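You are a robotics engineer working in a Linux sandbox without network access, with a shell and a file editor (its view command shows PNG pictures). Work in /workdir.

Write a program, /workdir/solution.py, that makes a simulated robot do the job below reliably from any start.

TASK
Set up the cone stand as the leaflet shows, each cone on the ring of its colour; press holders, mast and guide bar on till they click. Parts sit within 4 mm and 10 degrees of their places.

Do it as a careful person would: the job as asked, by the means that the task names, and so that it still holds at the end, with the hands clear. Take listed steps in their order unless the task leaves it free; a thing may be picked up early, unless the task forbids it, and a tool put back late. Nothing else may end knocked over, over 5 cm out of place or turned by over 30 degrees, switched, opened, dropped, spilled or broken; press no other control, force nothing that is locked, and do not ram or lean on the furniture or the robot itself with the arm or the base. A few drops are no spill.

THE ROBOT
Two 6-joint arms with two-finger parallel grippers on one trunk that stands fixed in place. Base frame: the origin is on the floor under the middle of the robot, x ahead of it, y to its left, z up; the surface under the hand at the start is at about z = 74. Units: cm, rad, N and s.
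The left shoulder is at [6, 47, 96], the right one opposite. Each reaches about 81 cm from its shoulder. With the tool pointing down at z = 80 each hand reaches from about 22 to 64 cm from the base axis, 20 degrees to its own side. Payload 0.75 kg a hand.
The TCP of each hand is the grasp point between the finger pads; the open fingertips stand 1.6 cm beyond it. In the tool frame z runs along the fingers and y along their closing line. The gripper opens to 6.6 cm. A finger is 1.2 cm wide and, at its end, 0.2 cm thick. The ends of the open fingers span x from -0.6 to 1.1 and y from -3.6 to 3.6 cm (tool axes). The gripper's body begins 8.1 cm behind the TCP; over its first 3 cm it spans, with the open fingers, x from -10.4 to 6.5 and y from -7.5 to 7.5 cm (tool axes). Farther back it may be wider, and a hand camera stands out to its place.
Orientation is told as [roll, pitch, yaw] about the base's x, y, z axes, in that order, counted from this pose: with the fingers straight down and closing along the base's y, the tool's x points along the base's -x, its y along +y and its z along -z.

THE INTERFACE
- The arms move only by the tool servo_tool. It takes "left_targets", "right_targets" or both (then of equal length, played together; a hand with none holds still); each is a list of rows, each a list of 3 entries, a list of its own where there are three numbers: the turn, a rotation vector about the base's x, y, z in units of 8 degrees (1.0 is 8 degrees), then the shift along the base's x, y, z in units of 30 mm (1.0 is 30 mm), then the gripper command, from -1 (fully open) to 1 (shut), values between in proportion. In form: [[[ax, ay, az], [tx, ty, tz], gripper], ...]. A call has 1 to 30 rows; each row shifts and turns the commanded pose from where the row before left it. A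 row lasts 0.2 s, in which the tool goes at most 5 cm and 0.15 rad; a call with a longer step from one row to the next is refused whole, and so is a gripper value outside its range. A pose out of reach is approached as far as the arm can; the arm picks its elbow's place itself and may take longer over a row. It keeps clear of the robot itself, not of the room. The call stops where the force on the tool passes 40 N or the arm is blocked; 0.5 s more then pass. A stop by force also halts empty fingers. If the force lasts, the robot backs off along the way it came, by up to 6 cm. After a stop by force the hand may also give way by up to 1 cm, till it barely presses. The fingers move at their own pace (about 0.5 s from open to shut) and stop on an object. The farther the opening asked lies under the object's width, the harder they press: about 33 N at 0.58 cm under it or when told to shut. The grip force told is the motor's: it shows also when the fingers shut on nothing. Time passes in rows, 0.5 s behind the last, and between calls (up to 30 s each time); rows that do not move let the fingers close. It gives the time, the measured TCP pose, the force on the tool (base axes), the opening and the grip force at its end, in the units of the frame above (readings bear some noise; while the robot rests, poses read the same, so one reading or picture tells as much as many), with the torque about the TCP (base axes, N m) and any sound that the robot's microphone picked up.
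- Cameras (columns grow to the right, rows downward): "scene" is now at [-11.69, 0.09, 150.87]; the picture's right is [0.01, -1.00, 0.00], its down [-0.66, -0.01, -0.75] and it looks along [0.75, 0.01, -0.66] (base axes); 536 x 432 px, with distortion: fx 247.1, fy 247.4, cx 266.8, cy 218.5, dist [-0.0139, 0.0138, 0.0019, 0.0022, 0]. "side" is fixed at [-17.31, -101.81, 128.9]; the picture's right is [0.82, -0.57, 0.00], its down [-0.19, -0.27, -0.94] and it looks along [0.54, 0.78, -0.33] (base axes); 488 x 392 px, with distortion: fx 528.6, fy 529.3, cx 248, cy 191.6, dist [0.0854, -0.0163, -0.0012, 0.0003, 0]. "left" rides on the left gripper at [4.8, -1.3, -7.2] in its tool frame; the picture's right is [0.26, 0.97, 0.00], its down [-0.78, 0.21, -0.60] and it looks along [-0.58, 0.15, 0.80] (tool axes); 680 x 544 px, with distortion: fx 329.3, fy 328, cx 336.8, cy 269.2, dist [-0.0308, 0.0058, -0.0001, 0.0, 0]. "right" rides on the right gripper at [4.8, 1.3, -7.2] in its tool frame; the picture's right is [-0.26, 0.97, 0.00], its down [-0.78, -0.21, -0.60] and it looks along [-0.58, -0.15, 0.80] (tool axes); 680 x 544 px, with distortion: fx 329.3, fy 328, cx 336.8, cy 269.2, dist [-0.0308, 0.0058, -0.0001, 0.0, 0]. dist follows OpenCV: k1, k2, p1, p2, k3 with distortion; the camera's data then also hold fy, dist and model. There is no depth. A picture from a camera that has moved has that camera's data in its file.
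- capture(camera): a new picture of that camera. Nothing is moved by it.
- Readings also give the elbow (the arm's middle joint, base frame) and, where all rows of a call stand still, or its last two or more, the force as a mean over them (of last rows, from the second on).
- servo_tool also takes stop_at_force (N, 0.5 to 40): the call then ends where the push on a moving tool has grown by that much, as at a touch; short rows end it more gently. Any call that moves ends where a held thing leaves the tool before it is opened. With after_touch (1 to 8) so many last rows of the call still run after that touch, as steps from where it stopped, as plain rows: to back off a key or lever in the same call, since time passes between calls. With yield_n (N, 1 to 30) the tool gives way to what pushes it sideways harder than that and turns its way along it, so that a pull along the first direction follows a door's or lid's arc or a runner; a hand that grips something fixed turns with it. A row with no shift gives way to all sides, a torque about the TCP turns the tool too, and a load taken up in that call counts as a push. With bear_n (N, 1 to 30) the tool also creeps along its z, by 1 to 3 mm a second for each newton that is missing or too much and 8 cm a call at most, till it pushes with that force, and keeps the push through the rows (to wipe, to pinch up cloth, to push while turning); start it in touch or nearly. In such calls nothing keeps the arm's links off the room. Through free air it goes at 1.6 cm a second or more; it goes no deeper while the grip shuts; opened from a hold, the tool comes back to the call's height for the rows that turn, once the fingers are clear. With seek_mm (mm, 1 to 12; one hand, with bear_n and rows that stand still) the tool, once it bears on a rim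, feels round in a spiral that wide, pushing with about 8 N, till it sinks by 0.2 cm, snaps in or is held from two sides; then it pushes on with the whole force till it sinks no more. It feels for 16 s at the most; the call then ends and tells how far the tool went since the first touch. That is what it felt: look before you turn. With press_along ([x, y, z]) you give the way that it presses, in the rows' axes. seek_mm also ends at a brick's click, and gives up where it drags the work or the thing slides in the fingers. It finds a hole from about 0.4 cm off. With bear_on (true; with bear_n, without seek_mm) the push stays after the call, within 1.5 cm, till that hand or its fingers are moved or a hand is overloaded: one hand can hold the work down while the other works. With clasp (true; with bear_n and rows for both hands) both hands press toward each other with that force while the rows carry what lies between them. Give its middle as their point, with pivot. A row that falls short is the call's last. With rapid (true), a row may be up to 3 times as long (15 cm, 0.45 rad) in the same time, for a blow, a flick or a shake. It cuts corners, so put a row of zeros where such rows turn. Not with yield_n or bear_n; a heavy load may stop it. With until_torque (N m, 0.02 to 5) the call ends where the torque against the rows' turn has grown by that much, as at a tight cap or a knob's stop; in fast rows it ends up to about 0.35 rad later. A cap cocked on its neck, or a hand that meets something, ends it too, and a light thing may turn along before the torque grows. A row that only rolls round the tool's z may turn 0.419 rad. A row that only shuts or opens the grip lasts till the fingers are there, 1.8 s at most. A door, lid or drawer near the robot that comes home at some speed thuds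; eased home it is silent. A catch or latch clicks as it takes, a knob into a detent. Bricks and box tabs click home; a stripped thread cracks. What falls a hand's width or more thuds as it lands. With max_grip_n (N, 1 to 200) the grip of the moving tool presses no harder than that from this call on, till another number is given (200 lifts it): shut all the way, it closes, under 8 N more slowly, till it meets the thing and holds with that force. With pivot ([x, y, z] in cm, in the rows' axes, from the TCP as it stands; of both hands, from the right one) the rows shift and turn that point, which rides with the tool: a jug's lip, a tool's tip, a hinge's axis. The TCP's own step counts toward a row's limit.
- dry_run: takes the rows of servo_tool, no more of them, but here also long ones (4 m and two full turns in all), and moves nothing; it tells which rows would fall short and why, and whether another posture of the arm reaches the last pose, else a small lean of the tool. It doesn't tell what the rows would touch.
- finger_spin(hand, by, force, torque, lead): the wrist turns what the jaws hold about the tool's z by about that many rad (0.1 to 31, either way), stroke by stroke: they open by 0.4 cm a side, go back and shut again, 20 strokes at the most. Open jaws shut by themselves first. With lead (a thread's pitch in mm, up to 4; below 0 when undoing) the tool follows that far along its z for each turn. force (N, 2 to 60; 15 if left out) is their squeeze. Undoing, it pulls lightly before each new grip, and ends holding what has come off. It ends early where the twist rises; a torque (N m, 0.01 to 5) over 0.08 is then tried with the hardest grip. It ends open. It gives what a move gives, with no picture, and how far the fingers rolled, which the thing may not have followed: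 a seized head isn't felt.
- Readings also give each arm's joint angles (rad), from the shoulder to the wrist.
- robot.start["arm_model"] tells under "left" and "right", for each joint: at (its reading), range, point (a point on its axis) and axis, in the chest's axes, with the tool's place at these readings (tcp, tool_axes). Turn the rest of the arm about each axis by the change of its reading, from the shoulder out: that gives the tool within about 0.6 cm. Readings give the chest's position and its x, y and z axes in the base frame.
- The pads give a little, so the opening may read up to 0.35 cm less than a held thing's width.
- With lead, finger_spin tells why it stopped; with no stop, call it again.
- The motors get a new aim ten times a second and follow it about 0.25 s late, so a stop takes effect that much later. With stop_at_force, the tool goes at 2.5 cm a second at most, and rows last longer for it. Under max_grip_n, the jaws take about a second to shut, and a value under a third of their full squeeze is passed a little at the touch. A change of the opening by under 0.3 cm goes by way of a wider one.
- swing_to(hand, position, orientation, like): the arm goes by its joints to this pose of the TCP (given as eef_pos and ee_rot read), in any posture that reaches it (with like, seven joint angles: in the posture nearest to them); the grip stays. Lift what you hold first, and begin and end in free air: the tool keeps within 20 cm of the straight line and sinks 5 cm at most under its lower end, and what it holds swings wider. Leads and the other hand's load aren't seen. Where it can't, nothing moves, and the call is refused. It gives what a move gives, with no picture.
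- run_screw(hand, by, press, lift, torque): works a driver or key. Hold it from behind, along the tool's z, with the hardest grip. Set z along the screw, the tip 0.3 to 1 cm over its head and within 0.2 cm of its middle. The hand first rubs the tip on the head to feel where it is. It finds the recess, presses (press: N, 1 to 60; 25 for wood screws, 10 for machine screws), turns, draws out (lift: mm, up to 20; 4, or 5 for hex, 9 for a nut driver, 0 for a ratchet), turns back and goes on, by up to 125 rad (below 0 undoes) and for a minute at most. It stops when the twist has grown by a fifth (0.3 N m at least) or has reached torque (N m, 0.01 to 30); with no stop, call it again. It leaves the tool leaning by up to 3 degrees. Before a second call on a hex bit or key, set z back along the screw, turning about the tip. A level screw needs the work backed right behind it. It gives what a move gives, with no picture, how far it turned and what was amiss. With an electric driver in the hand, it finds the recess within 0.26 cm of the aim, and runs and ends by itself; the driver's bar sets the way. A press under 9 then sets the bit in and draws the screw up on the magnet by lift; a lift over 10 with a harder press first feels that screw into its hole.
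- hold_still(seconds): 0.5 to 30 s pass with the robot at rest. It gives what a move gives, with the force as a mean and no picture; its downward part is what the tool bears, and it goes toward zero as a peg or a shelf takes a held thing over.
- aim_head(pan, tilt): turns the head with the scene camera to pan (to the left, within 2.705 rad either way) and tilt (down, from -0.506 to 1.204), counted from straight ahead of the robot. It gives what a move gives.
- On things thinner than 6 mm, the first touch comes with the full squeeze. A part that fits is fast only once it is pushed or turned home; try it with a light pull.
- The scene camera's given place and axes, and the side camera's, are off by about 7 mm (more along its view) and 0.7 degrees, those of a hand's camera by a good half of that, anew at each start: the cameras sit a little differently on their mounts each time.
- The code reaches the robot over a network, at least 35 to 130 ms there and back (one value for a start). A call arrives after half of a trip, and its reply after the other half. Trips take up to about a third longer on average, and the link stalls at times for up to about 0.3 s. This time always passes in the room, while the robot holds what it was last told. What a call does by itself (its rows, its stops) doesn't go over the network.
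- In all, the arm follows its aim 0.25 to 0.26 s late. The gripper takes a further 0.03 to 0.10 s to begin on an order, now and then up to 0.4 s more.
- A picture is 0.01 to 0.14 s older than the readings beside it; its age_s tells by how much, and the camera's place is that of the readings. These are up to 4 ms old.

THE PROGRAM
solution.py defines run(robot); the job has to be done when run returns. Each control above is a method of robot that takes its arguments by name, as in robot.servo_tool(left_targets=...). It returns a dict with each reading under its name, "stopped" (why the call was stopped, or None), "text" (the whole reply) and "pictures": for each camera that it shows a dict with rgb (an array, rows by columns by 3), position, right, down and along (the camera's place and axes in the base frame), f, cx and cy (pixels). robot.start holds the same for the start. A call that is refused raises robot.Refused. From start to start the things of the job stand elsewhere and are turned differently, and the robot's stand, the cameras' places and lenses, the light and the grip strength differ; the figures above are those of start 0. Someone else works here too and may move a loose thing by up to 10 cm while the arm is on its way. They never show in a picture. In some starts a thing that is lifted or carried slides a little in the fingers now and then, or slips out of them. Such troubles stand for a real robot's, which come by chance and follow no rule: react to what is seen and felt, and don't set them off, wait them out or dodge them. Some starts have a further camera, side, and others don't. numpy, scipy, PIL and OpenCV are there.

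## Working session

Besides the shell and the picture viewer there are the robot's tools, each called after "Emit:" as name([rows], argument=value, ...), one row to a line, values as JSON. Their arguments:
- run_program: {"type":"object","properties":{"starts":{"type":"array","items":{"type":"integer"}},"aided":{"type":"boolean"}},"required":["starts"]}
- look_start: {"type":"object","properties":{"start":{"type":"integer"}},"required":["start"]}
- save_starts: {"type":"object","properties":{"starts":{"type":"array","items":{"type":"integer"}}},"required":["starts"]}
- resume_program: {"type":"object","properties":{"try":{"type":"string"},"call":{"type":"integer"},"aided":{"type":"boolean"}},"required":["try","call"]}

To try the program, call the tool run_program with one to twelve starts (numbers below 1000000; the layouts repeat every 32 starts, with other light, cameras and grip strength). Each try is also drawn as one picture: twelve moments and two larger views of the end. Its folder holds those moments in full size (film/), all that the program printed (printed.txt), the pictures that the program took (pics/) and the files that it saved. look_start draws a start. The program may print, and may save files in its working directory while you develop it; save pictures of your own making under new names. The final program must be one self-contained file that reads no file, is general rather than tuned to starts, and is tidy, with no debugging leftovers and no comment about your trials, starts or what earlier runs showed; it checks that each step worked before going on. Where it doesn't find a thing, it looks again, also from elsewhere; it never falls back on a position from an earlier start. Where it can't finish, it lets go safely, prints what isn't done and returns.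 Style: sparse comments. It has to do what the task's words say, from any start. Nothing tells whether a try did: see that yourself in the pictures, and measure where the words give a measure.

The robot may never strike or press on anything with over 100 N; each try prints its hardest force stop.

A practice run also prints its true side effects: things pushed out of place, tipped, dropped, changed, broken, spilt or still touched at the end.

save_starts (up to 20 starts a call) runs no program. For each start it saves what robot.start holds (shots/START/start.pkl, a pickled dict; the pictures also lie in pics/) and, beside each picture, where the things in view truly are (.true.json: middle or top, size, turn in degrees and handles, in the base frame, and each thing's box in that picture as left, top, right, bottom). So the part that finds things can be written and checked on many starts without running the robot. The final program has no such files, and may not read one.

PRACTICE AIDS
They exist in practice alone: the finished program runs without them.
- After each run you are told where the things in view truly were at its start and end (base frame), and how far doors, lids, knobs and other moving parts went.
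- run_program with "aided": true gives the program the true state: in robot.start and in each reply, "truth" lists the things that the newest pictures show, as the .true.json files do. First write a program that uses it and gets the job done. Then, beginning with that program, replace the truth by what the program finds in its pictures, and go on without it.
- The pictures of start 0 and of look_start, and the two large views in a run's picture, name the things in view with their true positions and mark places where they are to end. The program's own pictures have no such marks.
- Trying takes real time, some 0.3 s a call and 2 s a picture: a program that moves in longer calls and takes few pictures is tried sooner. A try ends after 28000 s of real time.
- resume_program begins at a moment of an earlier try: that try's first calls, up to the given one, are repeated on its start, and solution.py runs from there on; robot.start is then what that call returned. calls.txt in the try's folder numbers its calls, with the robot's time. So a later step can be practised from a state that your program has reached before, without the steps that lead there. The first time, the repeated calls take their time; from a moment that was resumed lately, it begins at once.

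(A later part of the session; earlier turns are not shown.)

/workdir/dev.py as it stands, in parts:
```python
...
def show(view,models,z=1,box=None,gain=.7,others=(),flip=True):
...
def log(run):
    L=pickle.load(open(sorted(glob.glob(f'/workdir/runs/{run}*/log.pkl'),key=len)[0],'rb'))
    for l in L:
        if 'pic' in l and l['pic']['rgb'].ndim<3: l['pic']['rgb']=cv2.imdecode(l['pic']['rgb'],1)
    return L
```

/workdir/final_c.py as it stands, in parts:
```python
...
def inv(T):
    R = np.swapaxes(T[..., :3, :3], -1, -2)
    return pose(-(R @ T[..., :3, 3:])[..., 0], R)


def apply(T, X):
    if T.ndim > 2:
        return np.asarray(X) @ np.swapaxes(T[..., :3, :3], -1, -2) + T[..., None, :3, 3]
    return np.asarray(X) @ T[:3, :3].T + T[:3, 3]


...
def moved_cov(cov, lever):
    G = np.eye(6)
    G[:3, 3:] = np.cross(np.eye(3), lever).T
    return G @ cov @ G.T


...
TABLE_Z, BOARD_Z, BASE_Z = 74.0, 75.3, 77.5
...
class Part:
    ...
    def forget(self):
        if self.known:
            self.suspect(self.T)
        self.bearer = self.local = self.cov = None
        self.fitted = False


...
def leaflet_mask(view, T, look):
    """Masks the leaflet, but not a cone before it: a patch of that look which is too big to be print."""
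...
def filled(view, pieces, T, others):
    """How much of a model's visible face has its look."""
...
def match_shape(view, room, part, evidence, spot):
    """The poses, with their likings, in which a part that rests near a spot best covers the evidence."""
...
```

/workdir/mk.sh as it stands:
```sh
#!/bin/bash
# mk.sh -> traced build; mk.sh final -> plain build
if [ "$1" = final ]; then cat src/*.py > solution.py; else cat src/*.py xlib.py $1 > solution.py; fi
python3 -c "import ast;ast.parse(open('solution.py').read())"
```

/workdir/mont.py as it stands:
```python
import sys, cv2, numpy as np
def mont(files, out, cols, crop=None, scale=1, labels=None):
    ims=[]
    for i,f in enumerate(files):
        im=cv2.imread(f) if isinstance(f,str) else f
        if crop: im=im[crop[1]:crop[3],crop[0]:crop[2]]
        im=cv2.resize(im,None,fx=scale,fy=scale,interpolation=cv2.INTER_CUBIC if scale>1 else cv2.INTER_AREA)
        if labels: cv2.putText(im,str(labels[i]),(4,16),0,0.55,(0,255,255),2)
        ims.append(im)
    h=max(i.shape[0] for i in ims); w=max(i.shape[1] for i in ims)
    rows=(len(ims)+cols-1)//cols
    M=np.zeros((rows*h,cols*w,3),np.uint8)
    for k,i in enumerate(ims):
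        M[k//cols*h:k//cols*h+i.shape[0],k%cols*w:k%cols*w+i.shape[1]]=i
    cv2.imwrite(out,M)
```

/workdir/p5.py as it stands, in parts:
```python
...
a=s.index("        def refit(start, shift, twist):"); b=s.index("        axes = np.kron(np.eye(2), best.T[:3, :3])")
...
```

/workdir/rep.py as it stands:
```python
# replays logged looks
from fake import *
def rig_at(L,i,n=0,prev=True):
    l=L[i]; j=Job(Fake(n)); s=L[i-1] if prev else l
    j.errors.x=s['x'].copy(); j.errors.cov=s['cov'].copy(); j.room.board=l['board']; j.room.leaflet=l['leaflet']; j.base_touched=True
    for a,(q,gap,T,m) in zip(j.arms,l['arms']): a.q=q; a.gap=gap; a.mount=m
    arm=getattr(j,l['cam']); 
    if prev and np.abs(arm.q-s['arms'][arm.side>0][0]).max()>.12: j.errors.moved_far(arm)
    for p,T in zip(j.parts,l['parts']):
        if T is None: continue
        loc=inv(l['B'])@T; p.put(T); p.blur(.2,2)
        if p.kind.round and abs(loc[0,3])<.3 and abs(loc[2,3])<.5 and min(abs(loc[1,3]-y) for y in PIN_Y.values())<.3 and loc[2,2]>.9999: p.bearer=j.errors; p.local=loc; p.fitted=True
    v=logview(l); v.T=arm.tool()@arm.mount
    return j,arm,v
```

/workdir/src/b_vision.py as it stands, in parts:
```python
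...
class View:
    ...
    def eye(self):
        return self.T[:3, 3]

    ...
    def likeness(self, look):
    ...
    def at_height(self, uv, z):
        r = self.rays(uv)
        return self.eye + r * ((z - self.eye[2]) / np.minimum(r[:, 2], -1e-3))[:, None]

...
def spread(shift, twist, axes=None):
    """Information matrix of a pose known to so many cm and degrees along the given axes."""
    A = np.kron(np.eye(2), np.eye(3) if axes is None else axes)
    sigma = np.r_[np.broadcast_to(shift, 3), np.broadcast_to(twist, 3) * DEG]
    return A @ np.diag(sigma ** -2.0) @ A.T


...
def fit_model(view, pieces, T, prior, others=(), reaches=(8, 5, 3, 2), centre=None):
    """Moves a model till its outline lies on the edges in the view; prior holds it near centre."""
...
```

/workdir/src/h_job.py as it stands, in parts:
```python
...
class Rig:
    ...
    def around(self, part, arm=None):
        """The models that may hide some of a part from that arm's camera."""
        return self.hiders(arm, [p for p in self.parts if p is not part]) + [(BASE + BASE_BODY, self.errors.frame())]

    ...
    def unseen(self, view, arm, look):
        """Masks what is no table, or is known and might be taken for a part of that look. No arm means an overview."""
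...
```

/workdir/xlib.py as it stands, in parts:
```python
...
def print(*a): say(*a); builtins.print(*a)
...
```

Emit:
run_program(starts=[186,218,194,143,28,65,35,47,67,78,89,7], aided=true)

```text
start 186: the program ran to its end; ended at 69 s after 27 calls; force stops 0; side effects: none; picture: runs/040_start186/film.png
truly, at the start (base frame, cm): overlock cone middle [61.8, -33.2, 80.6], turned 162.0 degrees; overlock cone middle [43.2, 29.8, 79.3], turned -2.0 degrees; overlock cone middle [49.4, -35.2, 80.6], turned 35.0 degrees; overlock cone middle [61.3, 21.5, 80.6], turned 75.0 degrees; cone holder middle [38.9, 20.4, 77.4], turned -118.0 degrees; cone holder middle [40.0, 12.9, 77.4], turned -162.0 degrees; cone holder middle [37.0, -27.0, 77.4], turned -167.0 degrees; cone holder middle [31.0, -35.1, 76.9], turned 116.0 degrees; stand mast middle [42.5, -4.4, 76.6], turned -128.0 degrees; guide bar middle [30.2, 10.1, 74.9], turned -90.0 degrees; cone stand board middle [47.5, -4.5, 75.3], turned -90.0 degrees; stand base middle [53.0, -4.5, 78.3], turned -90.0 degrees
truly, at the end (base frame, cm): overlock cone middle [61.8, -33.2, 80.6], turned 162.0 degrees; overlock cone middle [43.2, 29.8, 79.3], turned -2.0 degrees; overlock cone middle [49.4, -35.2, 80.6], turned 35.0 degrees; overlock cone middle [61.3, 21.5, 80.6], turned 75.0 degrees; cone holder middle [38.9, 20.4, 77.4], turned -118.0 degrees; cone holder middle [40.0, 12.9, 77.4], turned -162.0 degrees; cone holder middle [37.0, -27.0, 77.4], turned -167.0 degrees; cone holder middle [31.0, -35.1, 76.9], turned 116.0 degrees; stand mast middle [42.5, -4.4, 76.6], turned -128.0 degrees; guide bar middle [30.2, 10.1, 74.9], turned -90.0 degrees; cone stand board middle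 [47.5, -4.5, 75.3], turned -90.0 degrees; stand base middle [53.0, -4.5, 78.3], turned -90.0 degrees
unknown [] looks 11
Not fitted: a holder, a holder, a holder, a holder, the yellow cone, the green cone, the red cone, the blue cone, the mast, the guide bar
sim 69 real 85 cpu 13 looks 11 fmax 4

start 218: the program ran to its end; ended at 81 s after 30 calls; force stops 0; side effects: none; picture: runs/040_start218/film.png
truly, at the start (base frame, cm): overlock cone middle [61.8, -33.2, 80.6], turned 162.0 degrees; overlock cone middle [43.2, 29.8, 79.3], turned -2.0 degrees; overlock cone middle [49.4, -35.2, 80.6], turned 35.0 degrees; overlock cone middle [61.3, 21.5, 80.6], turned 75.0 degrees; cone holder middle [38.9, 20.4, 77.4], turned -118.0 degrees; cone holder middle [40.0, 12.9, 77.4], turned -162.0 degrees; cone holder middle [37.0, -27.0, 77.4], turned -167.0 degrees; cone holder middle [31.0, -35.1, 76.9], turned 116.0 degrees; stand mast middle [42.5, -4.4, 76.6], turned -128.0 degrees; guide bar middle [30.2, 10.1, 74.9], turned -90.0 degrees; cone stand board middle [47.5, -4.5, 75.3], turned -90.0 degrees; stand base middle [53.0, -4.5, 78.3], turned -90.0 degrees
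truly, at the end (base frame, cm): overlock cone middle [61.8, -33.2, 80.6], turned 162.0 degrees; overlock cone middle [43.2, 29.8, 79.3], turned -2.0 degrees; overlock cone middle [49.4, -35.2, 80.6], turned 35.0 degrees; overlock cone middle [61.3, 21.5, 80.6], turned 75.0 degrees; cone holder middle [38.9, 20.4, 77.4], turned -118.0 degrees; cone holder middle [40.0, 12.9, 77.4], turned -162.0 degrees; cone holder middle [37.0, -27.0, 77.4], turned -167.0 degrees; cone holder middle [31.0, -35.1, 76.9], turned 116.0 degrees; stand mast middle [42.5, -4.4, 76.6], turned -128.0 degrees; guide bar middle [30.2, 10.1, 74.9], turned -90.0 degrees; cone stand board middle [47.5, -4.5, 75.3], turned -90.0 degrees; stand base middle [53.0, -4.5, 78.3], turned -90.0 degrees
unknown [] looks 12
Not fitted: a holder, a holder, a holder, a holder, the yellow cone, the green cone, the red cone, the blue cone, the mast, the guide bar
sim 80 real 100 cpu 15 looks 12 fmax 6

start 194: the program ran to its end; ended at 66 s after 25 calls; force stops 0; side effects: none; picture: runs/040_start194/film.png
truly, at the start (base frame, cm): overlock cone middle [70.3, -31.5, 76.3], turned 76.0 degrees; overlock cone middle [51.0, 30.9, 79.3], turned 48.0 degrees; overlock cone middle [30.1, -43.4, 76.3], turned -26.0 degrees; overlock cone middle [59.7, 21.8, 80.6], turned -177.0 degrees; cone holder middle [50.8, 21.5, 77.4], turned 170.0 degrees; cone holder middle [41.0, 32.2, 76.1], turned -177.0 degrees; cone holder middle [51.8, -40.8, 76.1], turned 176.0 degrees; cone holder middle [42.8, -40.2, 76.1], turned -151.0 degrees; stand mast middle [42.5, -4.4, 76.6], turned -120.0 degrees; guide bar middle [33.8, -13.4, 76.1], turned -72.0 degrees; cone stand board middle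 [47.5, -4.5, 75.3], turned -90.0 degrees; stand base middle [53.0, -4.5, 78.3], turned -90.0 degrees
truly, at the end (base frame, cm): overlock cone middle [70.3, -31.5, 76.3], turned 76.0 degrees; overlock cone middle [51.0, 30.9, 79.3], turned 48.0 degrees; overlock cone middle [30.1, -43.4, 76.3], turned -26.0 degrees; overlock cone middle [59.7, 21.8, 80.6], turned -177.0 degrees; cone holder middle [50.8, 21.5, 77.4], turned 170.0 degrees; cone holder middle [41.0, 32.2, 76.1], turned -177.0 degrees; cone holder middle [51.8, -40.8, 76.1], turned 176.0 degrees; cone holder middle [42.8, -40.2, 76.1], turned -151.0 degrees; stand mast middle [42.5, -4.4, 76.6], turned -120.0 degrees; guide bar middle [33.8, -13.4, 76.1], turned -72.0 degrees; stand base middle [53.0, -4.5, 78.3], turned -90.0 degrees; cone stand board middle [47.5, -4.5, 75.3], turned -90.0 degrees
unknown [] looks 10
Not fitted: a holder, a holder, a holder, a holder, the yellow cone, the green cone, the red cone, the blue cone, the mast, the guide bar
sim 66 real 83 cpu 12 looks 10 fmax 5

start 143: the program ran to its end; ended at 98 s after 38 calls; force stops 0; side effects: none; picture: runs/040_start143/film.png
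truly, at the start (base frame, cm): overlock cone middle [39.9, -19.0, 80.6], turned -118.0 degrees; overlock cone middle [49.0, 24.3, 80.6], turned 25.0 degrees; overlock cone middle [46.3, -34.1, 79.3], turned 0.0 degrees; overlock cone middle [57.2, 34.9, 79.3], turned -142.0 degrees; cone holder middle [37.3, 36.0, 76.1], turned -111.0 degrees; cone holder middle [35.9, 19.5, 77.4], turned 23.0 degrees; cone holder middle [30.3, -27.8, 76.8], turned -88.0 degrees; cone holder middle [55.8, -34.5, 76.1], turned -106.0 degrees; stand mast middle [42.5, 0.6, 76.6], turned -115.0 degrees; guide bar middle [31.4, -1.4, 74.9], turned -86.0 degrees; cone stand board middle [47.5, 0.5, 75.3], turned -90.0 degrees; stand base middle [53.0, 0.5, 78.3], turned -90.0 degrees
truly, at the end (base frame, cm): overlock cone middle [39.9, -19.0, 80.6], turned -118.0 degrees; overlock cone middle [49.0, 24.3, 80.6], turned 25.0 degrees; overlock cone middle [46.3, -34.1, 79.3], turned 0.0 degrees; overlock cone middle [57.2, 34.9, 79.3], turned -142.0 degrees; cone holder middle [37.3, 36.0, 76.1], turned -111.0 degrees; cone holder middle [35.9, 19.5, 77.4], turned 23.0 degrees; cone holder middle [30.3, -27.8, 76.8], turned -88.0 degrees; cone holder middle [55.8, -34.5, 76.1], turned -106.0 degrees; stand mast middle [42.5, 0.6, 76.6], turned -115.0 degrees; guide bar middle [31.4, -1.4, 74.9], turned -86.0 degrees
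unknown [] looks 16
Not fitted: a holder, a holder, a holder, a holder, the yellow cone, the green cone, the red cone, the blue cone, the mast, the guide bar
sim 98 real 122 cpu 17 looks 16 fmax 4

start 28: the program ran to its end; ended at 80 s after 29 calls; force stops 0; side effects: none; picture: runs/040_start28/film.png
truly, at the start (base frame, cm): overlock cone middle [70.4, -16.3, 76.4], turned 92.0 degrees; overlock cone middle [54.5, 31.4, 80.6], turned 85.0 degrees; overlock cone middle [44.5, -24.1, 79.3], turned -24.0 degrees; overlock cone middle [50.2, 45.7, 79.3], turned -71.0 degrees; cone holder middle [38.5, 33.4, 77.4], turned -104.0 degrees; cone holder middle [61.9, 40.0, 77.4], turned 12.0 degrees; cone holder middle [51.9, -11.3, 77.4], turned 100.0 degrees; cone holder middle [32.8, -7.0, 77.4], turned -5.0 degrees; stand mast middle [42.5, 10.6, 76.6], turned -120.0 degrees; guide bar middle [31.6, 12.8, 74.9], turned -90.0 degrees; cone stand board middle [47.5, 10.5, 75.3], turned -90.0 degrees; stand base middle [53.0, 10.5, 78.3], turned -90.0 degrees
truly, at the end (base frame, cm): overlock cone middle [70.4, -16.3, 76.4], turned 92.0 degrees; overlock cone middle [54.5, 31.4, 80.6], turned 85.0 degrees; overlock cone middle [44.5, -24.1, 79.3], turned -24.0 degrees; overlock cone middle [50.2, 45.7, 79.3], turned -71.0 degrees; cone holder middle [38.5, 33.4, 77.4], turned -104.0 degrees; cone holder middle [61.9, 40.0, 77.4], turned 12.0 degrees; cone holder middle [51.9, -11.3, 77.4], turned 100.0 degrees; cone holder middle [32.8, -7.0, 77.4], turned -5.0 degrees; stand mast middle [42.5, 10.6, 76.6], turned -120.0 degrees; guide bar middle [31.6, 12.8, 74.9], turned -90.0 degrees; cone stand board middle [47.5, 10.5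, 75.3], turned -90.0 degrees; stand base middle [53.0, 10.5, 78.3], turned -90.0 degrees
unknown [] looks 12
Not fitted: a holder, a holder, a holder, a holder, the yellow cone, the green cone, the red cone, the blue cone, the mast, the guide bar
sim 80 real 102 cpu 17 looks 12 fmax 6

start 65: the program ran to its end; ended at 80 s after 31 calls; force stops 0; side effects: none; picture: runs/040_start65/film.png
truly, at the start (base frame, cm): overlock cone middle [62.1, -34.6, 76.4], turned 31.0 degrees; overlock cone middle [46.6, 24.7, 79.3], turned 136.0 degrees; overlock cone middle [31.9, -34.9, 80.6], turned -96.0 degrees; overlock cone middle [37.7, 25.0, 79.3], turned -10.0 degrees; cone holder middle [40.7, 11.3, 77.4], turned 179.0 degrees; cone holder middle [28.1, 9.6, 77.4], turned -52.0 degrees; cone holder middle [35.4, -44.7, 76.1], turned -34.0 degrees; cone holder middle [46.7, -43.5, 76.1], turned -85.0 degrees; stand mast middle [32.5, -9.4, 76.6], turned -115.0 degrees; guide bar middle [26.7, -9.5, 76.3], turned -90.0 degrees; cone stand board middle [37.5, -9.5, 75.3], turned -90.0 degrees; stand base middle [43.0, -9.5, 78.3], turned -90.0 degrees; cone stand leaflet middle [65.8, -2.5, 87.3], turned -91.0 degrees
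truly, at the end (base frame, cm): overlock cone middle [62.1, -34.6, 76.4], turned 31.0 degrees; overlock cone middle [46.6, 24.7, 79.3], turned 136.0 degrees; overlock cone middle [31.9, -34.9, 80.6], turned -96.0 degrees; overlock cone middle [37.7, 25.0, 79.3], turned -10.0 degrees; cone holder middle [40.7, 11.3, 77.4], turned 179.0 degrees; cone holder middle [28.1, 9.6, 77.4], turned -52.0 degrees; cone holder middle [35.4, -44.7, 76.1], turned -34.0 degrees; cone holder middle [46.7, -43.5, 76.1], turned -85.0 degrees; stand mast middle [32.5, -9.4, 76.6], turned -115.0 degrees; guide bar middle [26.7, -9.5, 76.3], turned -90.0 degrees
unknown [] looks 13
Not fitted: a holder, a holder, a holder, a holder, the yellow cone, the green cone, the red cone, the blue cone, the mast, the guide bar
sim 80 real 102 cpu 16 looks 13 fmax 4

start 35: the program ran to its end; ended at 81 s after 29 calls; force stops 0; side effects: none; picture: runs/040_start35/film.png
truly, at the start (base frame, cm): overlock cone middle [44.8, -35.4, 76.4], turned 17.0 degrees; overlock cone middle [51.0, 26.1, 80.6], turned 155.0 degrees; overlock cone middle [62.5, -30.3, 76.3], turned 48.0 degrees; overlock cone middle [30.1, 41.4, 79.3], turned -37.0 degrees; cone holder middle [52.9, 34.6, 77.4], turned -75.0 degrees; cone holder middle [42.5, 34.1, 77.4], turned 142.0 degrees; cone holder middle [44.7, -17.8, 77.4], turned 106.0 degrees; cone holder middle [28.3, -20.3, 77.4], turned -172.0 degrees; stand mast middle [37.5, 5.6, 76.6], turned -119.0 degrees; guide bar middle [29.5, 13.3, 76.1], turned -88.0 degrees; cone stand board middle [42.5, 5.5, 75.3], turned -90.0 degrees; stand base middle [48.0, 5.5, 78.3], turned -90.0 degrees
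truly, at the end (base frame, cm): overlock cone middle [44.8, -35.4, 76.4], turned 17.0 degrees; overlock cone middle [51.0, 26.1, 80.6], turned 155.0 degrees; overlock cone middle [62.5, -30.3, 76.3], turned 48.0 degrees; overlock cone middle [30.1, 41.4, 79.3], turned -37.0 degrees; cone holder middle [52.9, 34.6, 77.4], turned -75.0 degrees; cone holder middle [42.5, 34.1, 77.4], turned 142.0 degrees; cone holder middle [44.7, -17.8, 77.4], turned 106.0 degrees; cone holder middle [28.3, -20.3, 77.4], turned -172.0 degrees; stand mast middle [37.5, 5.6, 76.6], turned -119.0 degrees; guide bar middle [29.5, 13.3, 76.1], turned -88.0 degrees
unknown [] looks 12
Not fitted: a holder, a holder, a holder, a holder, the yellow cone, the green cone, the red cone, the blue cone, the mast, the guide bar
sim 81 real 96 cpu 13 looks 12 fmax 3

start 47: the program ran to its end; ended at 108 s after 41 calls; force stops 0; side effects: none; picture: runs/040_start47/film.png
truly, at the start (base frame, cm): overlock cone middle [39.9, -19.0, 80.6], turned -118.0 degrees; overlock cone middle [49.0, 24.3, 80.6], turned 25.0 degrees; overlock cone middle [46.3, -34.1, 79.3], turned 0.0 degrees; overlock cone middle [57.2, 34.9, 79.3], turned -142.0 degrees; cone holder middle [37.3, 36.0, 76.1], turned -111.0 degrees; cone holder middle [35.9, 19.5, 77.4], turned 23.0 degrees; cone holder middle [30.3, -27.8, 76.8], turned -88.0 degrees; cone holder middle [55.8, -34.5, 76.1], turned -106.0 degrees; stand mast middle [42.5, 0.6, 76.6], turned -115.0 degrees; guide bar middle [31.4, -1.4, 74.9], turned -86.0 degrees; cone stand board middle [47.5, 0.5, 75.3], turned -90.0 degrees; stand base middle [53.0, 0.5, 78.3], turned -90.0 degrees; cone stand leaflet middle [76.8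, 2.2, 87.3], turned -94.0 degrees
truly, at the end (base frame, cm): overlock cone middle [39.9, -19.0, 80.6], turned -118.0 degrees; overlock cone middle [43.0, 24.8, 80.6], turned 29.0 degrees; overlock cone middle [46.3, -34.1, 79.3], turned 0.0 degrees; overlock cone middle [57.2, 34.9, 79.3], turned -142.0 degrees; cone holder middle [37.3, 36.0, 76.1], turned -111.0 degrees; cone holder middle [35.9, 19.5, 77.4], turned 23.0 degrees; cone holder middle [30.3, -27.8, 76.8], turned -88.0 degrees; cone holder middle [55.8, -34.5, 76.1], turned -106.0 degrees; stand mast middle [42.5, 0.6, 76.6], turned -113.0 degrees; guide bar middle [31.4, -1.4, 74.9], turned -86.0 degrees
unknown [] looks 18
Not fitted: a holder, a holder, a holder, a holder, the yellow cone, the green cone, the red cone, the blue cone, the mast, the guide bar
sim 108 real 142 cpu 24 looks 18 fmax 3

start 67: the program ran to its end; ended at 63 s after 25 calls; force stops 0; side effects: none; picture: runs/040_start67/film.png
truly, at the start (base frame, cm): overlock cone middle [44.8, -35.4, 76.4], turned 17.0 degrees; overlock cone middle [51.0, 26.1, 80.6], turned 155.0 degrees; overlock cone middle [62.5, -30.3, 76.3], turned 48.0 degrees; overlock cone middle [30.1, 41.4, 79.3], turned -37.0 degrees; cone holder middle [52.9, 34.6, 77.4], turned -74.0 degrees; cone holder middle [42.5, 34.1, 77.4], turned 142.0 degrees; cone holder middle [44.7, -17.8, 77.4], turned 106.0 degrees; cone holder middle [28.3, -20.3, 77.4], turned -172.0 degrees; stand mast middle [37.5, 5.6, 76.6], turned -119.0 degrees; guide bar middle [29.5, 13.3, 76.1], turned -88.0 degrees; cone stand board middle [42.5, 5.5, 75.3], turned -90.0 degrees; stand base middle [48.0, 5.5, 78.3], turned -90.0 degrees
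truly, at the end (base frame, cm): overlock cone middle [44.8, -35.4, 76.4], turned 17.0 degrees; overlock cone middle [51.0, 26.1, 80.6], turned 155.0 degrees; overlock cone middle [62.5, -30.3, 76.3], turned 48.0 degrees; overlock cone middle [30.1, 41.4, 79.3], turned -37.0 degrees; cone holder middle [52.9, 34.6, 77.4], turned -74.0 degrees; cone holder middle [42.5, 34.1, 77.4], turned 142.0 degrees; cone holder middle [44.7, -17.8, 77.4], turned 106.0 degrees; cone holder middle [28.3, -20.3, 77.4], turned -172.0 degrees; stand mast middle [37.5, 5.6, 76.6], turned -119.0 degrees; guide bar middle [29.5, 13.3, 76.1], turned -88.0 degrees; cone stand board middle [42.5, 5.5, 75.3], turned -90.0 degrees; stand base middle [48.0, 5.5, 78.3], turned -90.0 degrees
unknown [] looks 10
Not fitted: a holder, a holder, a holder, a holder, the yellow cone, the green cone, the red cone, the blue cone, the mast, the guide bar
sim 63 real 79 cpu 11 looks 10 fmax 4

start 78: the program ran to its end; ended at 66 s after 23 calls; force stops 0; side effects: none; picture: runs/040_start78/film.png
truly, at the start (base frame, cm): overlock cone middle [55.9, -14.7, 80.6], turned 90.0 degrees; overlock cone middle [52.8, 39.8, 79.3], turned 28.0 degrees; overlock cone middle [40.6, -12.4, 80.6], turned -147.0 degrees; overlock cone middle [43.6, 27.1, 80.6], turned 68.0 degrees; cone holder middle [37.7, 38.4, 76.8], turned -35.0 degrees; cone holder middle [55.8, 25.1, 77.4], turned 177.0 degrees; cone holder middle [35.7, -20.6, 76.8], turned -70.0 degrees; cone holder middle [47.3, -28.0, 76.1], turned 34.0 degrees; stand mast middle [47.5, 5.6, 76.6], turned -110.0 degrees; guide bar middle [37.7, 6.5, 76.1], turned -90.0 degrees; cone stand board middle [52.5, 5.5,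 75.3], turned -90.0 degrees; stand base middle [58.0, 5.5, 78.3], turned -90.0 degrees
truly, at the end (base frame, cm): overlock cone middle [55.9, -14.7, 80.6], turned 90.0 degrees; overlock cone middle [52.8, 39.8, 79.3], turned 28.0 degrees; overlock cone middle [40.6, -12.4, 80.6], turned -147.0 degrees; overlock cone middle [43.6, 27.1, 80.6], turned 68.0 degrees; cone holder middle [37.7, 38.4, 76.8], turned -35.0 degrees; cone holder middle [55.8, 25.1, 77.4], turned 177.0 degrees; cone holder middle [35.7, -20.6, 76.8], turned -70.0 degrees; cone holder middle [47.3, -28.0, 76.1], turned 34.0 degrees; stand mast middle [47.5, 5.6, 76.6], turned -110.0 degrees; guide bar middle [37.7, 6.5, 76.1], turned -90.0 degrees; cone stand board middle [52.5, 5.5, 75.3], turned -90.0 degrees
unknown [] looks 9
Not fitted: a holder, a holder, a holder, a holder, the yellow cone, the green cone, the red cone, the blue cone, the mast, the guide bar
sim 66 real 81 cpu 12 looks 9 fmax 7

start 89: the program ran to its end; ended at 91 s after 35 calls; force stops 0; side effects: none; picture: runs/040_start89/film.png
truly, at the start (base frame, cm): overlock cone middle [58.0, -21.0, 80.6], turned -90.0 degrees; overlock cone middle [57.0, 29.1, 80.6], turned 65.0 degrees; overlock cone middle [41.0, -18.0, 80.6], turned 60.0 degrees; overlock cone middle [44.0, 37.1, 79.3], turned -170.0 degrees; cone holder middle [33.1, 28.9, 77.4], turned -48.0 degrees; cone holder middle [46.6, 22.0, 77.4], turned -22.0 degrees; cone holder middle [45.0, -34.7, 76.1], turned 150.0 degrees; cone holder middle [33.1, -29.9, 77.4], turned 58.0 degrees; stand mast middle [42.5, 0.6, 76.6], turned -120.0 degrees; guide bar middle [36.7, 0.5, 76.3], turned -90.0 degrees; stand base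 middle [53.0, 0.5, 78.3], turned -90.0 degrees; cone stand board middle [47.5, 0.5, 75.3], turned -90.0 degrees
truly, at the end (base frame, cm): overlock cone middle [58.0, -21.0, 80.6], turned -90.0 degrees; overlock cone middle [57.0, 29.1, 80.6], turned 65.0 degrees; overlock cone middle [41.0, -18.0, 80.6], turned 60.0 degrees; overlock cone middle [44.0, 37.1, 79.3], turned -170.0 degrees; cone holder middle [33.1, 28.9, 77.4], turned -48.0 degrees; cone holder middle [46.6, 22.0, 77.4], turned -22.0 degrees; cone holder middle [45.0, -34.7, 76.1], turned 150.0 degrees; cone holder middle [33.1, -29.9, 77.4], turned 58.0 degrees; stand mast middle [42.5, 0.6, 76.6], turned -120.0 degrees; guide bar middle [36.7, 0.5, 76.3], turned -90.0 degrees
unknown [] looks 15
Not fitted: a holder, a holder, a holder, a holder, the yellow cone, the green cone, the red cone, the blue cone, the mast, the guide bar
sim 91 real 116 cpu 18 looks 15 fmax 4

start 7: the program ran to its end; ended at 74 s after 27 calls; force stops 0; side effects: none; picture: runs/040_start7/film.png
truly, at the start (base frame, cm): overlock cone middle [61.6, -21.6, 80.6], turned 48.0 degrees; overlock cone middle [43.6, 40.9, 79.3], turned 69.0 degrees; overlock cone middle [48.3, -29.2, 79.3], turned -60.0 degrees; overlock cone middle [58.2, 45.5, 76.3], turned -168.0 degrees; cone holder middle [41.6, 26.4, 77.4], turned 29.0 degrees; cone holder middle [30.5, 29.0, 76.8], turned 179.0 degrees; cone holder middle [39.1, -30.2, 76.1], turned 14.0 degrees; cone holder middle [35.6, -14.8, 77.4], turned 98.0 degrees; stand mast middle [42.5, 5.6, 76.6], turned -122.0 degrees; guide bar middle [36.7, 5.5, 76.3], turned -90.0 degrees; cone stand board middle [47.5, 5.5, 75.3], turned -90.0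 degrees; stand base middle [53.0, 5.5, 78.3], turned -90.0 degrees
truly, at the end (base frame, cm): overlock cone middle [61.6, -21.6, 80.6], turned 48.0 degrees; overlock cone middle [49.2, 41.7, 79.3], turned 70.0 degrees; overlock cone middle [48.3, -29.2, 79.3], turned -60.0 degrees; overlock cone middle [58.2, 45.5, 76.3], turned -168.0 degrees; cone holder middle [41.6, 26.4, 77.4], turned 29.0 degrees; cone holder middle [30.5, 29.0, 76.8], turned 179.0 degrees; cone holder middle [39.1, -30.2, 76.1], turned 14.0 degrees; cone holder middle [35.6, -14.8, 77.4], turned 98.0 degrees; stand mast middle [42.5, 5.6, 76.6], turned -122.0 degrees; guide bar middle [36.7, 5.5, 76.3], turned -90.0 degrees; cone stand board middle [47.5, 5.5, 75.3], turned -90.0 degrees; stand base middle [53.0, 5.5, 78.3], turned -90.0 degrees
unknown [] looks 11
Not fitted: a holder, a holder, a holder, a holder, the yellow cone, the green cone, the red cone, the blue cone, the mast, the guide bar
sim 74 real 91 cpu 14 looks 11 fmax 5
```

```bash
cd /workdir && ./mk.sh final && md5sum solution.py; for r in 040_start47 040_start7; do echo == $r; cut -c1-130 runs/$r/trace.txt | tail -32; done
```

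```text
f5c29495145038b71061d6ef847263a6  solution.py
== 040_start47
  look 1 left base True 0.43 2.1  0.1s
      new gre true [49.0, 24.3, 80.6] tilt 0/0 err [ 0.49 -0.04 -0.02]
      new mas true [42.5, 0.6, 76.6] tilt 90/90 err [ 0.66 -0.15 -0.13]
  look 2 left base True 0.02 0.3 mas+0.91 0.5s
  look 3 right base True 0.74 3.2 mas+0.96 0.2s
  look 4 right base True 0.08 0.3 mas+1.00 0.5s
[13 t35 r42] search 
  look 5 scene
  look 6 right base None 0.0 0.0 mas+1.00 0.5s
      new hol true [55.8, -34.5, 76.1] tilt 0/0 err [0.85 0.08 0.05]
      new red true [46.3, -34.1, 79.3] tilt 0/0 err [0.86 0.05 0.04]
  look 7 right base True 0.09 0.1 mas+0.90 0.6s
      new gui true [31.4, -1.4, 74.9] tilt 4/4 err [0.55 0.04 0.04]
  look 8 right base True 0.04 0.1 red+1.00 mas+0.96 gui+0.93 0.3s
      new yel true [39.9, -19.0, 80.6] tilt 0/0 err [ 0.64  0.13 -0.16]
  look 9 right base True 0.02 0.1 yel+0.82 red+0.82 gui+0.79 0.9s
      new hol true [30.3, -27.8, 76.8] tilt 19/19 err [ 0.65 -0.01  0.04]
  look 10 left base None 0.0 0.0 gre+0.64 0.2s
  look 11 left base True 0.1 0.3 gre+0.86 mas+0.84 gui+0.87 1.4s
      new hol true [37.3, 36.0, 76.1] tilt 0/0 err [0.25 0.11 0.02]
      new hol true [35.9, 19.5, 77.4] tilt 0/1 err [0.32 0.17 0.1 ]
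  look 12 left base True 0.05 0.2 hol+0.88 hol+0.93 gui+0.89 0.9s
  look 13 left base None 0.0 0.0 hol+0.97 gre+0.82 0.2s
  look 14 left base None 0.0 0.0 hol+0.92 hol+0.85 gre LOST0.00 mas+0.66 gui+0.84 1.7s
  look 15 left base None 0.0 0.0 hol+0.89 hol+0.58 mas+0.79 gui-0.65 1.8s
  look 16 left base None 0.0 0.0 hol+0.92 hol+0.86 gui+0.86 0.6s
      new gre true [43.0, 24.8, 80.6] tilt 0/0 err [ 0.33  0.33 -0.01]
  look 17 left base None 0.0 0.0 hol+0.88 gre+0.97 0.1s
      new blu true [57.2, 34.9, 79.3] tilt 0/0 err [0.26 0.46 0.  ]
unknown [] looks 18
Not fitted: a holder, a holder, a holder, a holder, the yellow cone, the green cone, the red cone, the blue cone, the mast, the gu
sim 108 real 142 cpu 24 looks 18 fmax 3
== 040_start7
[0 t0 r0] find_base 
  look 0 scene
  look 1 left base True 0.6 2.3  0.1s
      new mas true [42.5, 5.6, 76.6] tilt 90/90 err [ 0.23  0.15 -0.17]
  look 2 left base True 0.08 0.2 mas+0.98 0.1s
  look 3 right base True 0.55 6.2 mas+0.88 0.6s
      new yel true [61.6, -21.6, 80.6] tilt 0/0 err [ 0.24 -0.33 -0.02]
  look 4 right base True 0.29 0.3 mas+1.00 0.4s
[13 t36 r46] search 
  look 5 scene
  look 6 right base True 0.09 0.1 mas+0.93 0.6s
      new hol true [35.6, -14.8, 77.4] tilt 0/0 err [ 0.11 -0.06  0.04]
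      new hol true [30.5, 29.0, 76.8] tilt 20/20 err [ 0.55 -0.2   0.13]
      new gui true [36.7, 5.5, 76.3] tilt 0/0 err [ 0.31 -0.11  0.03]
  look 7 right base True 0.18 0.4  0.1s
      new hol true [39.1, -30.2, 76.1] tilt 0/0 err [-0.07 -0.16 -0.04]
      new red true [48.3, -29.2, 79.3] tilt 0/0 err [-0.07 -0.28 -0.01]
  look 8 left base None 0.0 0.0  0.0s
      new blu true [58.2, 45.5, 76.3] tilt 96/97 err [ 0.23 -0.04  0.07]
  look 9 left base None 0.0 0.0 blu+0.91 mas+0.83 gui+0.72 0.3s
      new hol true [41.6, 26.4, 77.4] tilt 0/1 err [ 0.16 -0.02  0.06]
  look 10 left base None 0.0 0.0 hol-0.40 hol+0.85 blu+0.77 0.3s
      new gre true [49.2, 41.7, 79.3] tilt 0/0 err [ 0.19 -0.13  0.02]
unknown [] looks 11
Not fitted: a holder, a holder, a holder, a holder, the yellow cone, the green cone, the red cone, the blue cone, the mast, the gu
sim 74 real 91 cpu 14 looks 11 fmax 5
```

```bash
cd /workdir && cat > r47.py <<'E'
from rep import *
for run in ('040_start47','040_start7'):
    L=log(run)
    for i,l in enumerate(L):
        T=l['parts'][5]
        tr=[t['centre'] for t in l['truth'] if 'overlock' in t['name'] and t['centre'][1]>20 and t['centre'][0]<53]
        print(run,i,l['cam'],'tool',None if l['tool'] is None else l['tool'][:3,3].round(0),'green est',None if T is None else apply(T,[0,0,5.3]).round(1),'true',tr)
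E
python3 r47.py 2>&1 | tail -32 | cut -c1-170
```

```text
040_start47 0 scene tool None green est None true [[49.0, 24.3, 80.6]]
040_start47 1 left tool [48. 15. 98.] green est None true [[49.0, 24.3, 80.6]]
040_start47 2 left tool [51. 14. 91.] green est [49.4 24.3 80.6] true [[49.0, 24.3, 80.6]]
040_start47 3 right tool [ 49. -16.  98.] green est [49.3 24.5 80.6] true [[49.0, 24.3, 80.6]]
040_start47 4 right tool [ 51. -13.  92.] green est [49.3 24.5 80.6] true [[49.0, 24.3, 80.6]]
040_start47 5 scene tool None green est [49.3 24.5 80.6] true [[49.0, 24.3, 80.6]]
040_start47 6 right tool [ 49. -38.  97.] green est [49.3 24.5 80.6] true [[49.0, 24.3, 80.6]]
040_start47 7 right tool [33. -9. 96.] green est [49.4 24.5 80.6] true [[49.0, 24.3, 80.6]]
040_start47 8 right tool [ 39. -23.  97.] green est [49.3 24.5 80.6] true [[49.0, 24.3, 80.6]]
040_start47 9 right tool [ 29. -31.  97.] green est [49.3 24.5 80.6] true [[49.0, 24.3, 80.6]]
040_start47 10 left tool [56. 41. 95.] green est [49.4 24.6 80.5] true [[49.0, 24.3, 80.6]]
040_start47 11 left tool [34. 22. 96.] green est [49.4 24.5 80.5] true [[49.0, 24.3, 80.6]]
040_start47 12 left tool [27. 18. 96.] green est [49.4 24.5 80.5] true [[49.0, 24.3, 80.6]]
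040_start47 13 left tool [59. 36. 91.] green est [49.4 24.6 80.6] true [[49.0, 24.3, 80.6]]
040_start47 14 left tool [32. 17. 90.] green est None true [[43.0, 24.8, 80.6]]
040_start47 15 left tool [51. 29. 90.] green est None true [[43.0, 24.8, 80.6]]
040_start47 16 left tool [45. 31. 94.] green est None true [[43.0, 24.8, 80.6]]
040_start47 17 left tool [ 51.  40. 100.] green est [43.4 25.1 80.6] true [[43.0, 24.8, 80.6]]
040_start7 0 scene tool None green est None true [[43.6, 40.9, 79.3]]
040_start7 1 left tool [47. 20. 97.] green est None true [[43.6, 40.9, 79.3]]
040_start7 2 left tool [49. 18. 91.] green est None true [[43.6, 40.9, 79.3]]
040_start7 3 right tool [ 48. -10.  97.] green est None true [[43.6, 40.9, 79.3]]
040_start7 4 right tool [50. -8. 91.] green est None true [[43.6, 40.9, 79.3]]
040_start7 5 scene tool None green est None true [[43.6, 40.9, 79.3]]
040_start7 6 right tool [37. -1. 95.] green est None true [[43.6, 40.9, 79.3]]
040_start7 7 right tool [ 46. -33.  96.] green est None true [[43.6, 40.9, 79.3]]
040_start7 8 left tool [55. 48. 96.] green est None true [[43.6, 40.9, 79.3]]
040_start7 9 left tool [44. 46. 96.] green est None true [[43.6, 40.9, 79.3]]
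040_start7 10 left tool [45. 44. 90.] green est None true [[49.2, 41.7, 79.3]]
```

```bash
cd /workdir && cat pv.py | head -20 | cut -c1-200; python3 pv.py 040_start47 10,13,15,17 0.7 2 2>&1 | tail -3
```

```text
import sys,cv2,glob
from mont import mont
run=sys.argv[1]; ims=[];lab=[]
for n in sys.argv[2].split(','):
    f=glob.glob(f'runs/{run}/pics/{int(n):03d}_*.png')[0]; im=cv2.imread(f)
    if 'scene' not in f: im=cv2.rotate(im,cv2.ROTATE_180)
    z=float(sys.argv[3]) if len(sys.argv)>3 else .68
    ims.append(cv2.resize(im,None,fx=z,fy=z,interpolation=cv2.INTER_AREA)); lab.append(f.split('/')[-1][:-4])
mont(ims,'v/a.png',int(sys.argv[4]) if len(sys.argv)>4 else 4,labels=lab)
    f=glob.glob(f'runs/{run}/pics/{int(n):03d}_*.png')[0]; im=cv2.imread(f)
      ~~~~~~~~~~~~~~~~~~~~~~~~~~~~~~~~~~~~~~~~~~~~~~~~^^^
IndexError: list index out of range
```

```bash
cd /workdir && ls runs/040_start47 runs/040_start47/pics | head -30; cat > r47.py <<'E'
from rep import *
L=log('040_start47'); ims=[]
for i in (10,13,15,17):
    j,arm,v=rig_at(L,i,0,False); ims.append(show(v,[(p.pieces,p.T) for p in j.parts if p.known],.7))
mont(ims,'v/a.png',2)
E
python3 r47.py 2>&1 | tail -3
```

```text
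runs/040_start47:
calls.txt
film
film.png
log.pkl
moves.pkl
pics
printed.txt
solution.py
states.pkl
trace.txt

runs/040_start47/pics:
000_left.json
000_left.png
000_right.json
000_right.png
000_scene.json
000_scene.png
000_side.json
000_side.png
005_scene.json
005_scene.png
007_left.json
007_left.png
010_left.json
010_left.png
014_right.json
014_right.png
017_right.json
```

View /workdir/v/a.png

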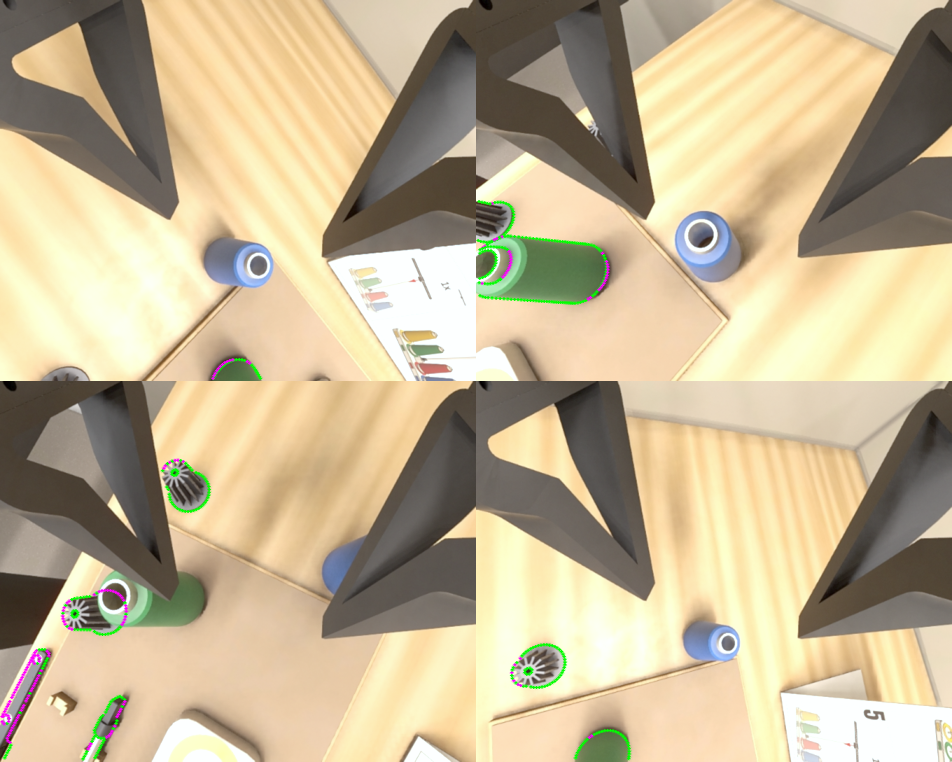

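```bash
cd /workdir && cat > r47.py <<'E'
from rep import *
import dev
for run,ii in (('040_start47',(10,13,17)),('040_start143',(10,11,12,13,14,15))):
  L=log(run)
  for i in ii:
    if i>=len(L) or L[i]['cam']!='left': continue
    j,arm,v=rig_at(L,i,0,False); p=j.cones[3]; p.forget()
    un=j.unseen(v,arm,p.look); others=j.around(p,arm); kind=p.kind
    evidence=(v.likeness(p.look)*1.7-.7)*(un==0); scale=v.K[0,0]/(v.eye[2]-BOARD_Z)
    peaks=cv2.GaussianBlur(evidence,(0,0),kind.width*scale/4); _,most,_,at=cv2.minMaxLoc(peaks)
    print(run,i,'peak',round(most,2),at,'gain',v.gain.round(2))
    if most<.1: continue
    for T,lk in match_shape(v,j.room,p,evidence,v.at_height(at,BOARD_Z+kind.width/2)[0])[:5]:
        cov=moved_cov(np.linalg.inv(spread((1,1,.4),7)),-T[:3,:3]@kind.middle)
        f=fit_model(v,p.pieces,T,np.linalg.inv(cov),others,(np.clip(scale,4,14),5,3,2,2))
        print('   ',T[:3,3].round(1),T[:3,2].round(2),lk,'->',f.T[:3,3].round(1),f.T[:3,2].round(2),'sup',round(f.support,2),f.count,'filled',round(filled(v,p.pieces,f.T,others),2))
E
python3 r47.py 2>&1 | tail -50 | cut -c1-170; grep -n "def likeness" -A32 src/b_vision.py
```

```text
040_start47 10 peak 0.45 (345, 154) gain [0.99 1.07 1.14]
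040_start47 13 peak 0.16 (355, 173) gain [0.99 1.07 1.14]
040_start47 17 peak 0.71 (355, 165) gain [0.99 1.07 1.14]
    [57.7 35.2 74. ] [0. 0. 1.] 1 -> [57.4 35.4 74. ] [-0. -0.  1.] sup 0.85 81 filled 0.72
    [57.8 34.5 74.6] [-0.21  0.18  0.96] 0.92 -> [57.6 35.3 74.5] [-0.18  0.1   0.98] sup 0.24 18 filled 0.71
    [60.8 34.  75.6] [-0.64  0.21  0.74] 0.86 -> [60.6 34.4 75.4] [-0.6   0.18  0.78] sup 0.4 37 filled 0.54
040_start143 10 peak 0.34 (307, 135) gain [1.02 1.07 1.  ]
    [60.5 31.5 76.3] [-0.37  0.56  0.74] 0.86 -> [60.2 31.9 76.4] [-0.37  0.56  0.74] sup 0.24 31 filled 0.64
040_start143 11 peak 0.0 (0, 0) gain [1.02 1.07 1.  ]
040_start143 12 peak 0.19 (382, 173) gain [1.02 1.07 1.  ]
    [54.4 33.5 75.8] [0.61 0.27 0.74] 0.86 -> [55.9 33.9 75.4] [0.47 0.24 0.85] sup 0.36 57 filled 0.48
040_start143 13 peak 0.15 (366, 179) gain [1.02 1.07 1.  ]
040_start143 14 peak 0.04 (286, 0) gain [1.02 1.07 1.  ]
040_start143 15 peak 0.76 (405, 211) gain [1.02 1.07 1.  ]
    [58.4 35.1 74. ] [0. 0. 1.] 1 -> [58.2 35.2 73.9] [-0. -0.  1.] sup 0.85 88 filled 0.83
    [58.6 34.5 74.6] [-0.18  0.21  0.96] 0.92 -> [58.3 35.  74.5] [-0.13  0.17  0.98] sup 0.39 36 filled 0.71
    [59.6 32.5 75.8] [-0.37  0.56  0.74] 0.86 -> [60.2 32.7 76.1] [-0.46  0.57  0.68] sup 0.26 25 filled 0.63
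65:    def likeness(self, look):
66-        if not self.maps:
67-            log = np.log(self.rgb + 6)
68-            u, v = log[..., 0] - log[..., 1], log[..., 2] - log[..., 1]
69-            value = self.rgb.max(2)
70-            level, tint = np.log(value + 8), np.maximum(np.abs(u), np.abs(v))
71-            neutral = soft(u - v, 0.44, 0.26) * soft(tint, 0.34, 0.22)
72-            dull = soft(0.48 - (u - v) + 0.55 * (5.2 - level), 0.2, 0.45)
73-            self.maps = {
74-                "yellow": soft(-v, 0.55, 0.74) * soft(u, 0.5, 0.38) * soft(u, -0.15, -0.05) * soft(-v - u, 0.3, 0.45),
75-                "green": soft(np.minimum(-u, -v), 0.04, 0.18),
76-                "red": soft(u, 0.42, 0.65) * soft(u + v, 0.05, 0.3),
77-                "blue": soft(np.minimum(v, v - u - 0.15), 0.08, 0.22),
78-                "level": level,
79-                "grey": neutral,
80-                "dark": np.maximum(dull * soft(tint, 0.4, 0.28) * soft(value, 175, 135), soft(value, 50, 30)),
81-                "steel": np.maximum(soft(u - v, 0.42, 0.28), soft(value, 135, 100)) * soft(tint, 0.45, 0.33),
82-                "black": soft(value, 95, 55),
83-                "white": neutral * soft(value, 90, 150),
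84-                "odd": np.maximum(np.maximum(dull, soft(u - v, 0.34, 0.2)), soft(u - v, 0.8, 1) * soft(value, 70, 100)),
85-            }
86-        return self.maps[look]
87-
88-    def project(self, X):
89-        C = (np.asarray(X) - self.eye) @ self.T[:3, :3]
90-        z = np.maximum(C[..., 2], 0.05)
91-        x, y = C[..., 0] / z, C[..., 1] / z
92-        r = np.minimum(x * x + y * y, 2.5)
93-        k1, k2, p1, p2, k3 = self.dist
94-        g = 1 + r * (k1 + r * (k2 + r * k3))
95-        cx, cy = np.clip(x, -1.6, 1.6), np.clip(y, -1.6, 1.6)
96-        x, y = x * g + 2 * p1 * cx * cy + p2 * (r + 2 * cx * cx), y * g + p1 * (r + 2 * cy * cy) + 2 * p2 * cx * cy
97-        return np.stack([self.K[0, 0] * x + self.K[0, 2], self.K[1, 1] * y + self.K[1, 2]], -1)
```

```bash
cd /workdir && cat > r47.py <<'E'
from rep import *
ims=[]
for run,i in (('040_start47',10),('040_start47',13),('040_start143',10),('040_start143',12)):
    L=log(run); j,arm,v=rig_at(L,i,0,False); p=j.cones[3]; p.forget()
    un=j.unseen(v,arm,p.look); lk=v.likeness('blue'); a=np.ascontiguousarray(v.rgb.clip(0,255).astype(np.uint8)[...,::-1])
    b=np.stack([lk*255,lk*255,un*160],-1).astype(np.uint8)
    ims+= [cv2.resize(x[::-1,::-1],None,fx=.45,fy=.45,interpolation=cv2.INTER_AREA) for x in (a,b)]
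    print(run,i,'blue px',(lk>.5).sum(),'masked',((lk>.5)&(un>0)).sum(),'leaflet',((lk>.5)&(leaflet_mask(v,j.room.leaflet,'blue')>0)).sum(),'blocked',((lk>.5)&(v.blocked>0)).sum())
mont(ims,'v/a.png',4)
E
python3 r47.py 2>&1 | tail -8 | cut -c1-170; grep -n "PLATFORM\b" src/c_models.py; grep -n "LEAFLET" src/c_models.py; grep -n "def paint" -A16 src/b_vision.py
```

```text
040_start47 10 blue px 2685 masked 88 leaflet 88 blocked 0
040_start47 13 blue px 3337 masked 0 leaflet 0 blocked 0
040_start143 10 blue px 2371 masked 0 leaflet 0 blocked 0
040_start143 12 blue px 3486 masked 0 leaflet 0 blocked 0
73:PLATFORM = [Piece(block((8, 19.5), (y - 8, y + 8), (80, 83.5)), "any") for y in range(-64, 65, 16)]
76:LEAFLET = [Piece(block([0], both(21), (0, 29.7)), "white", facing=-EX)]
77:LEAFLET_BODY = [Piece(np.r_[block([-1], both(22), (-0.5, 29.7)), block([17], both(22), [9])], "any")]
78:LEAFLET_SOLIDS = [Solid(xs, both(21.7), zs) for xs, zs in (((-1, 1.5), (-0.5, 30.2)), ((0, 17), (0, 10)), ((0, 10), (0, 20)))]
79:LEAFLET_LEAN = 0.48
126:    def paint(self, image, pieces, T, value=1):
127-        for piece in pieces:
128-            X = apply(T, piece.points)
129-            X = X[self.depth(X) > 0.4]
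130-            if len(X) > 2:
131-                hull = cv2.convexHull(self.project(X).clip(-2e4, 2e4).astype(np.float32))
132-                cv2.fillConvexPoly(image, np.round(hull * 16).astype(np.int32), value, cv2.LINE_8, 4)
133-        return image
134-
135-
136-def sample(image, uv):
137-    uv = uv.astype(np.float32)
138-    return cv2.remap(image, uv[..., 0], uv[..., 1], cv2.INTER_LINEAR, borderMode=cv2.BORDER_REPLICATE)
139-
140-
141-def in_sight(view, X, others):
142-    """Which points show in the picture, past the other models (pieces, pose)."""
```

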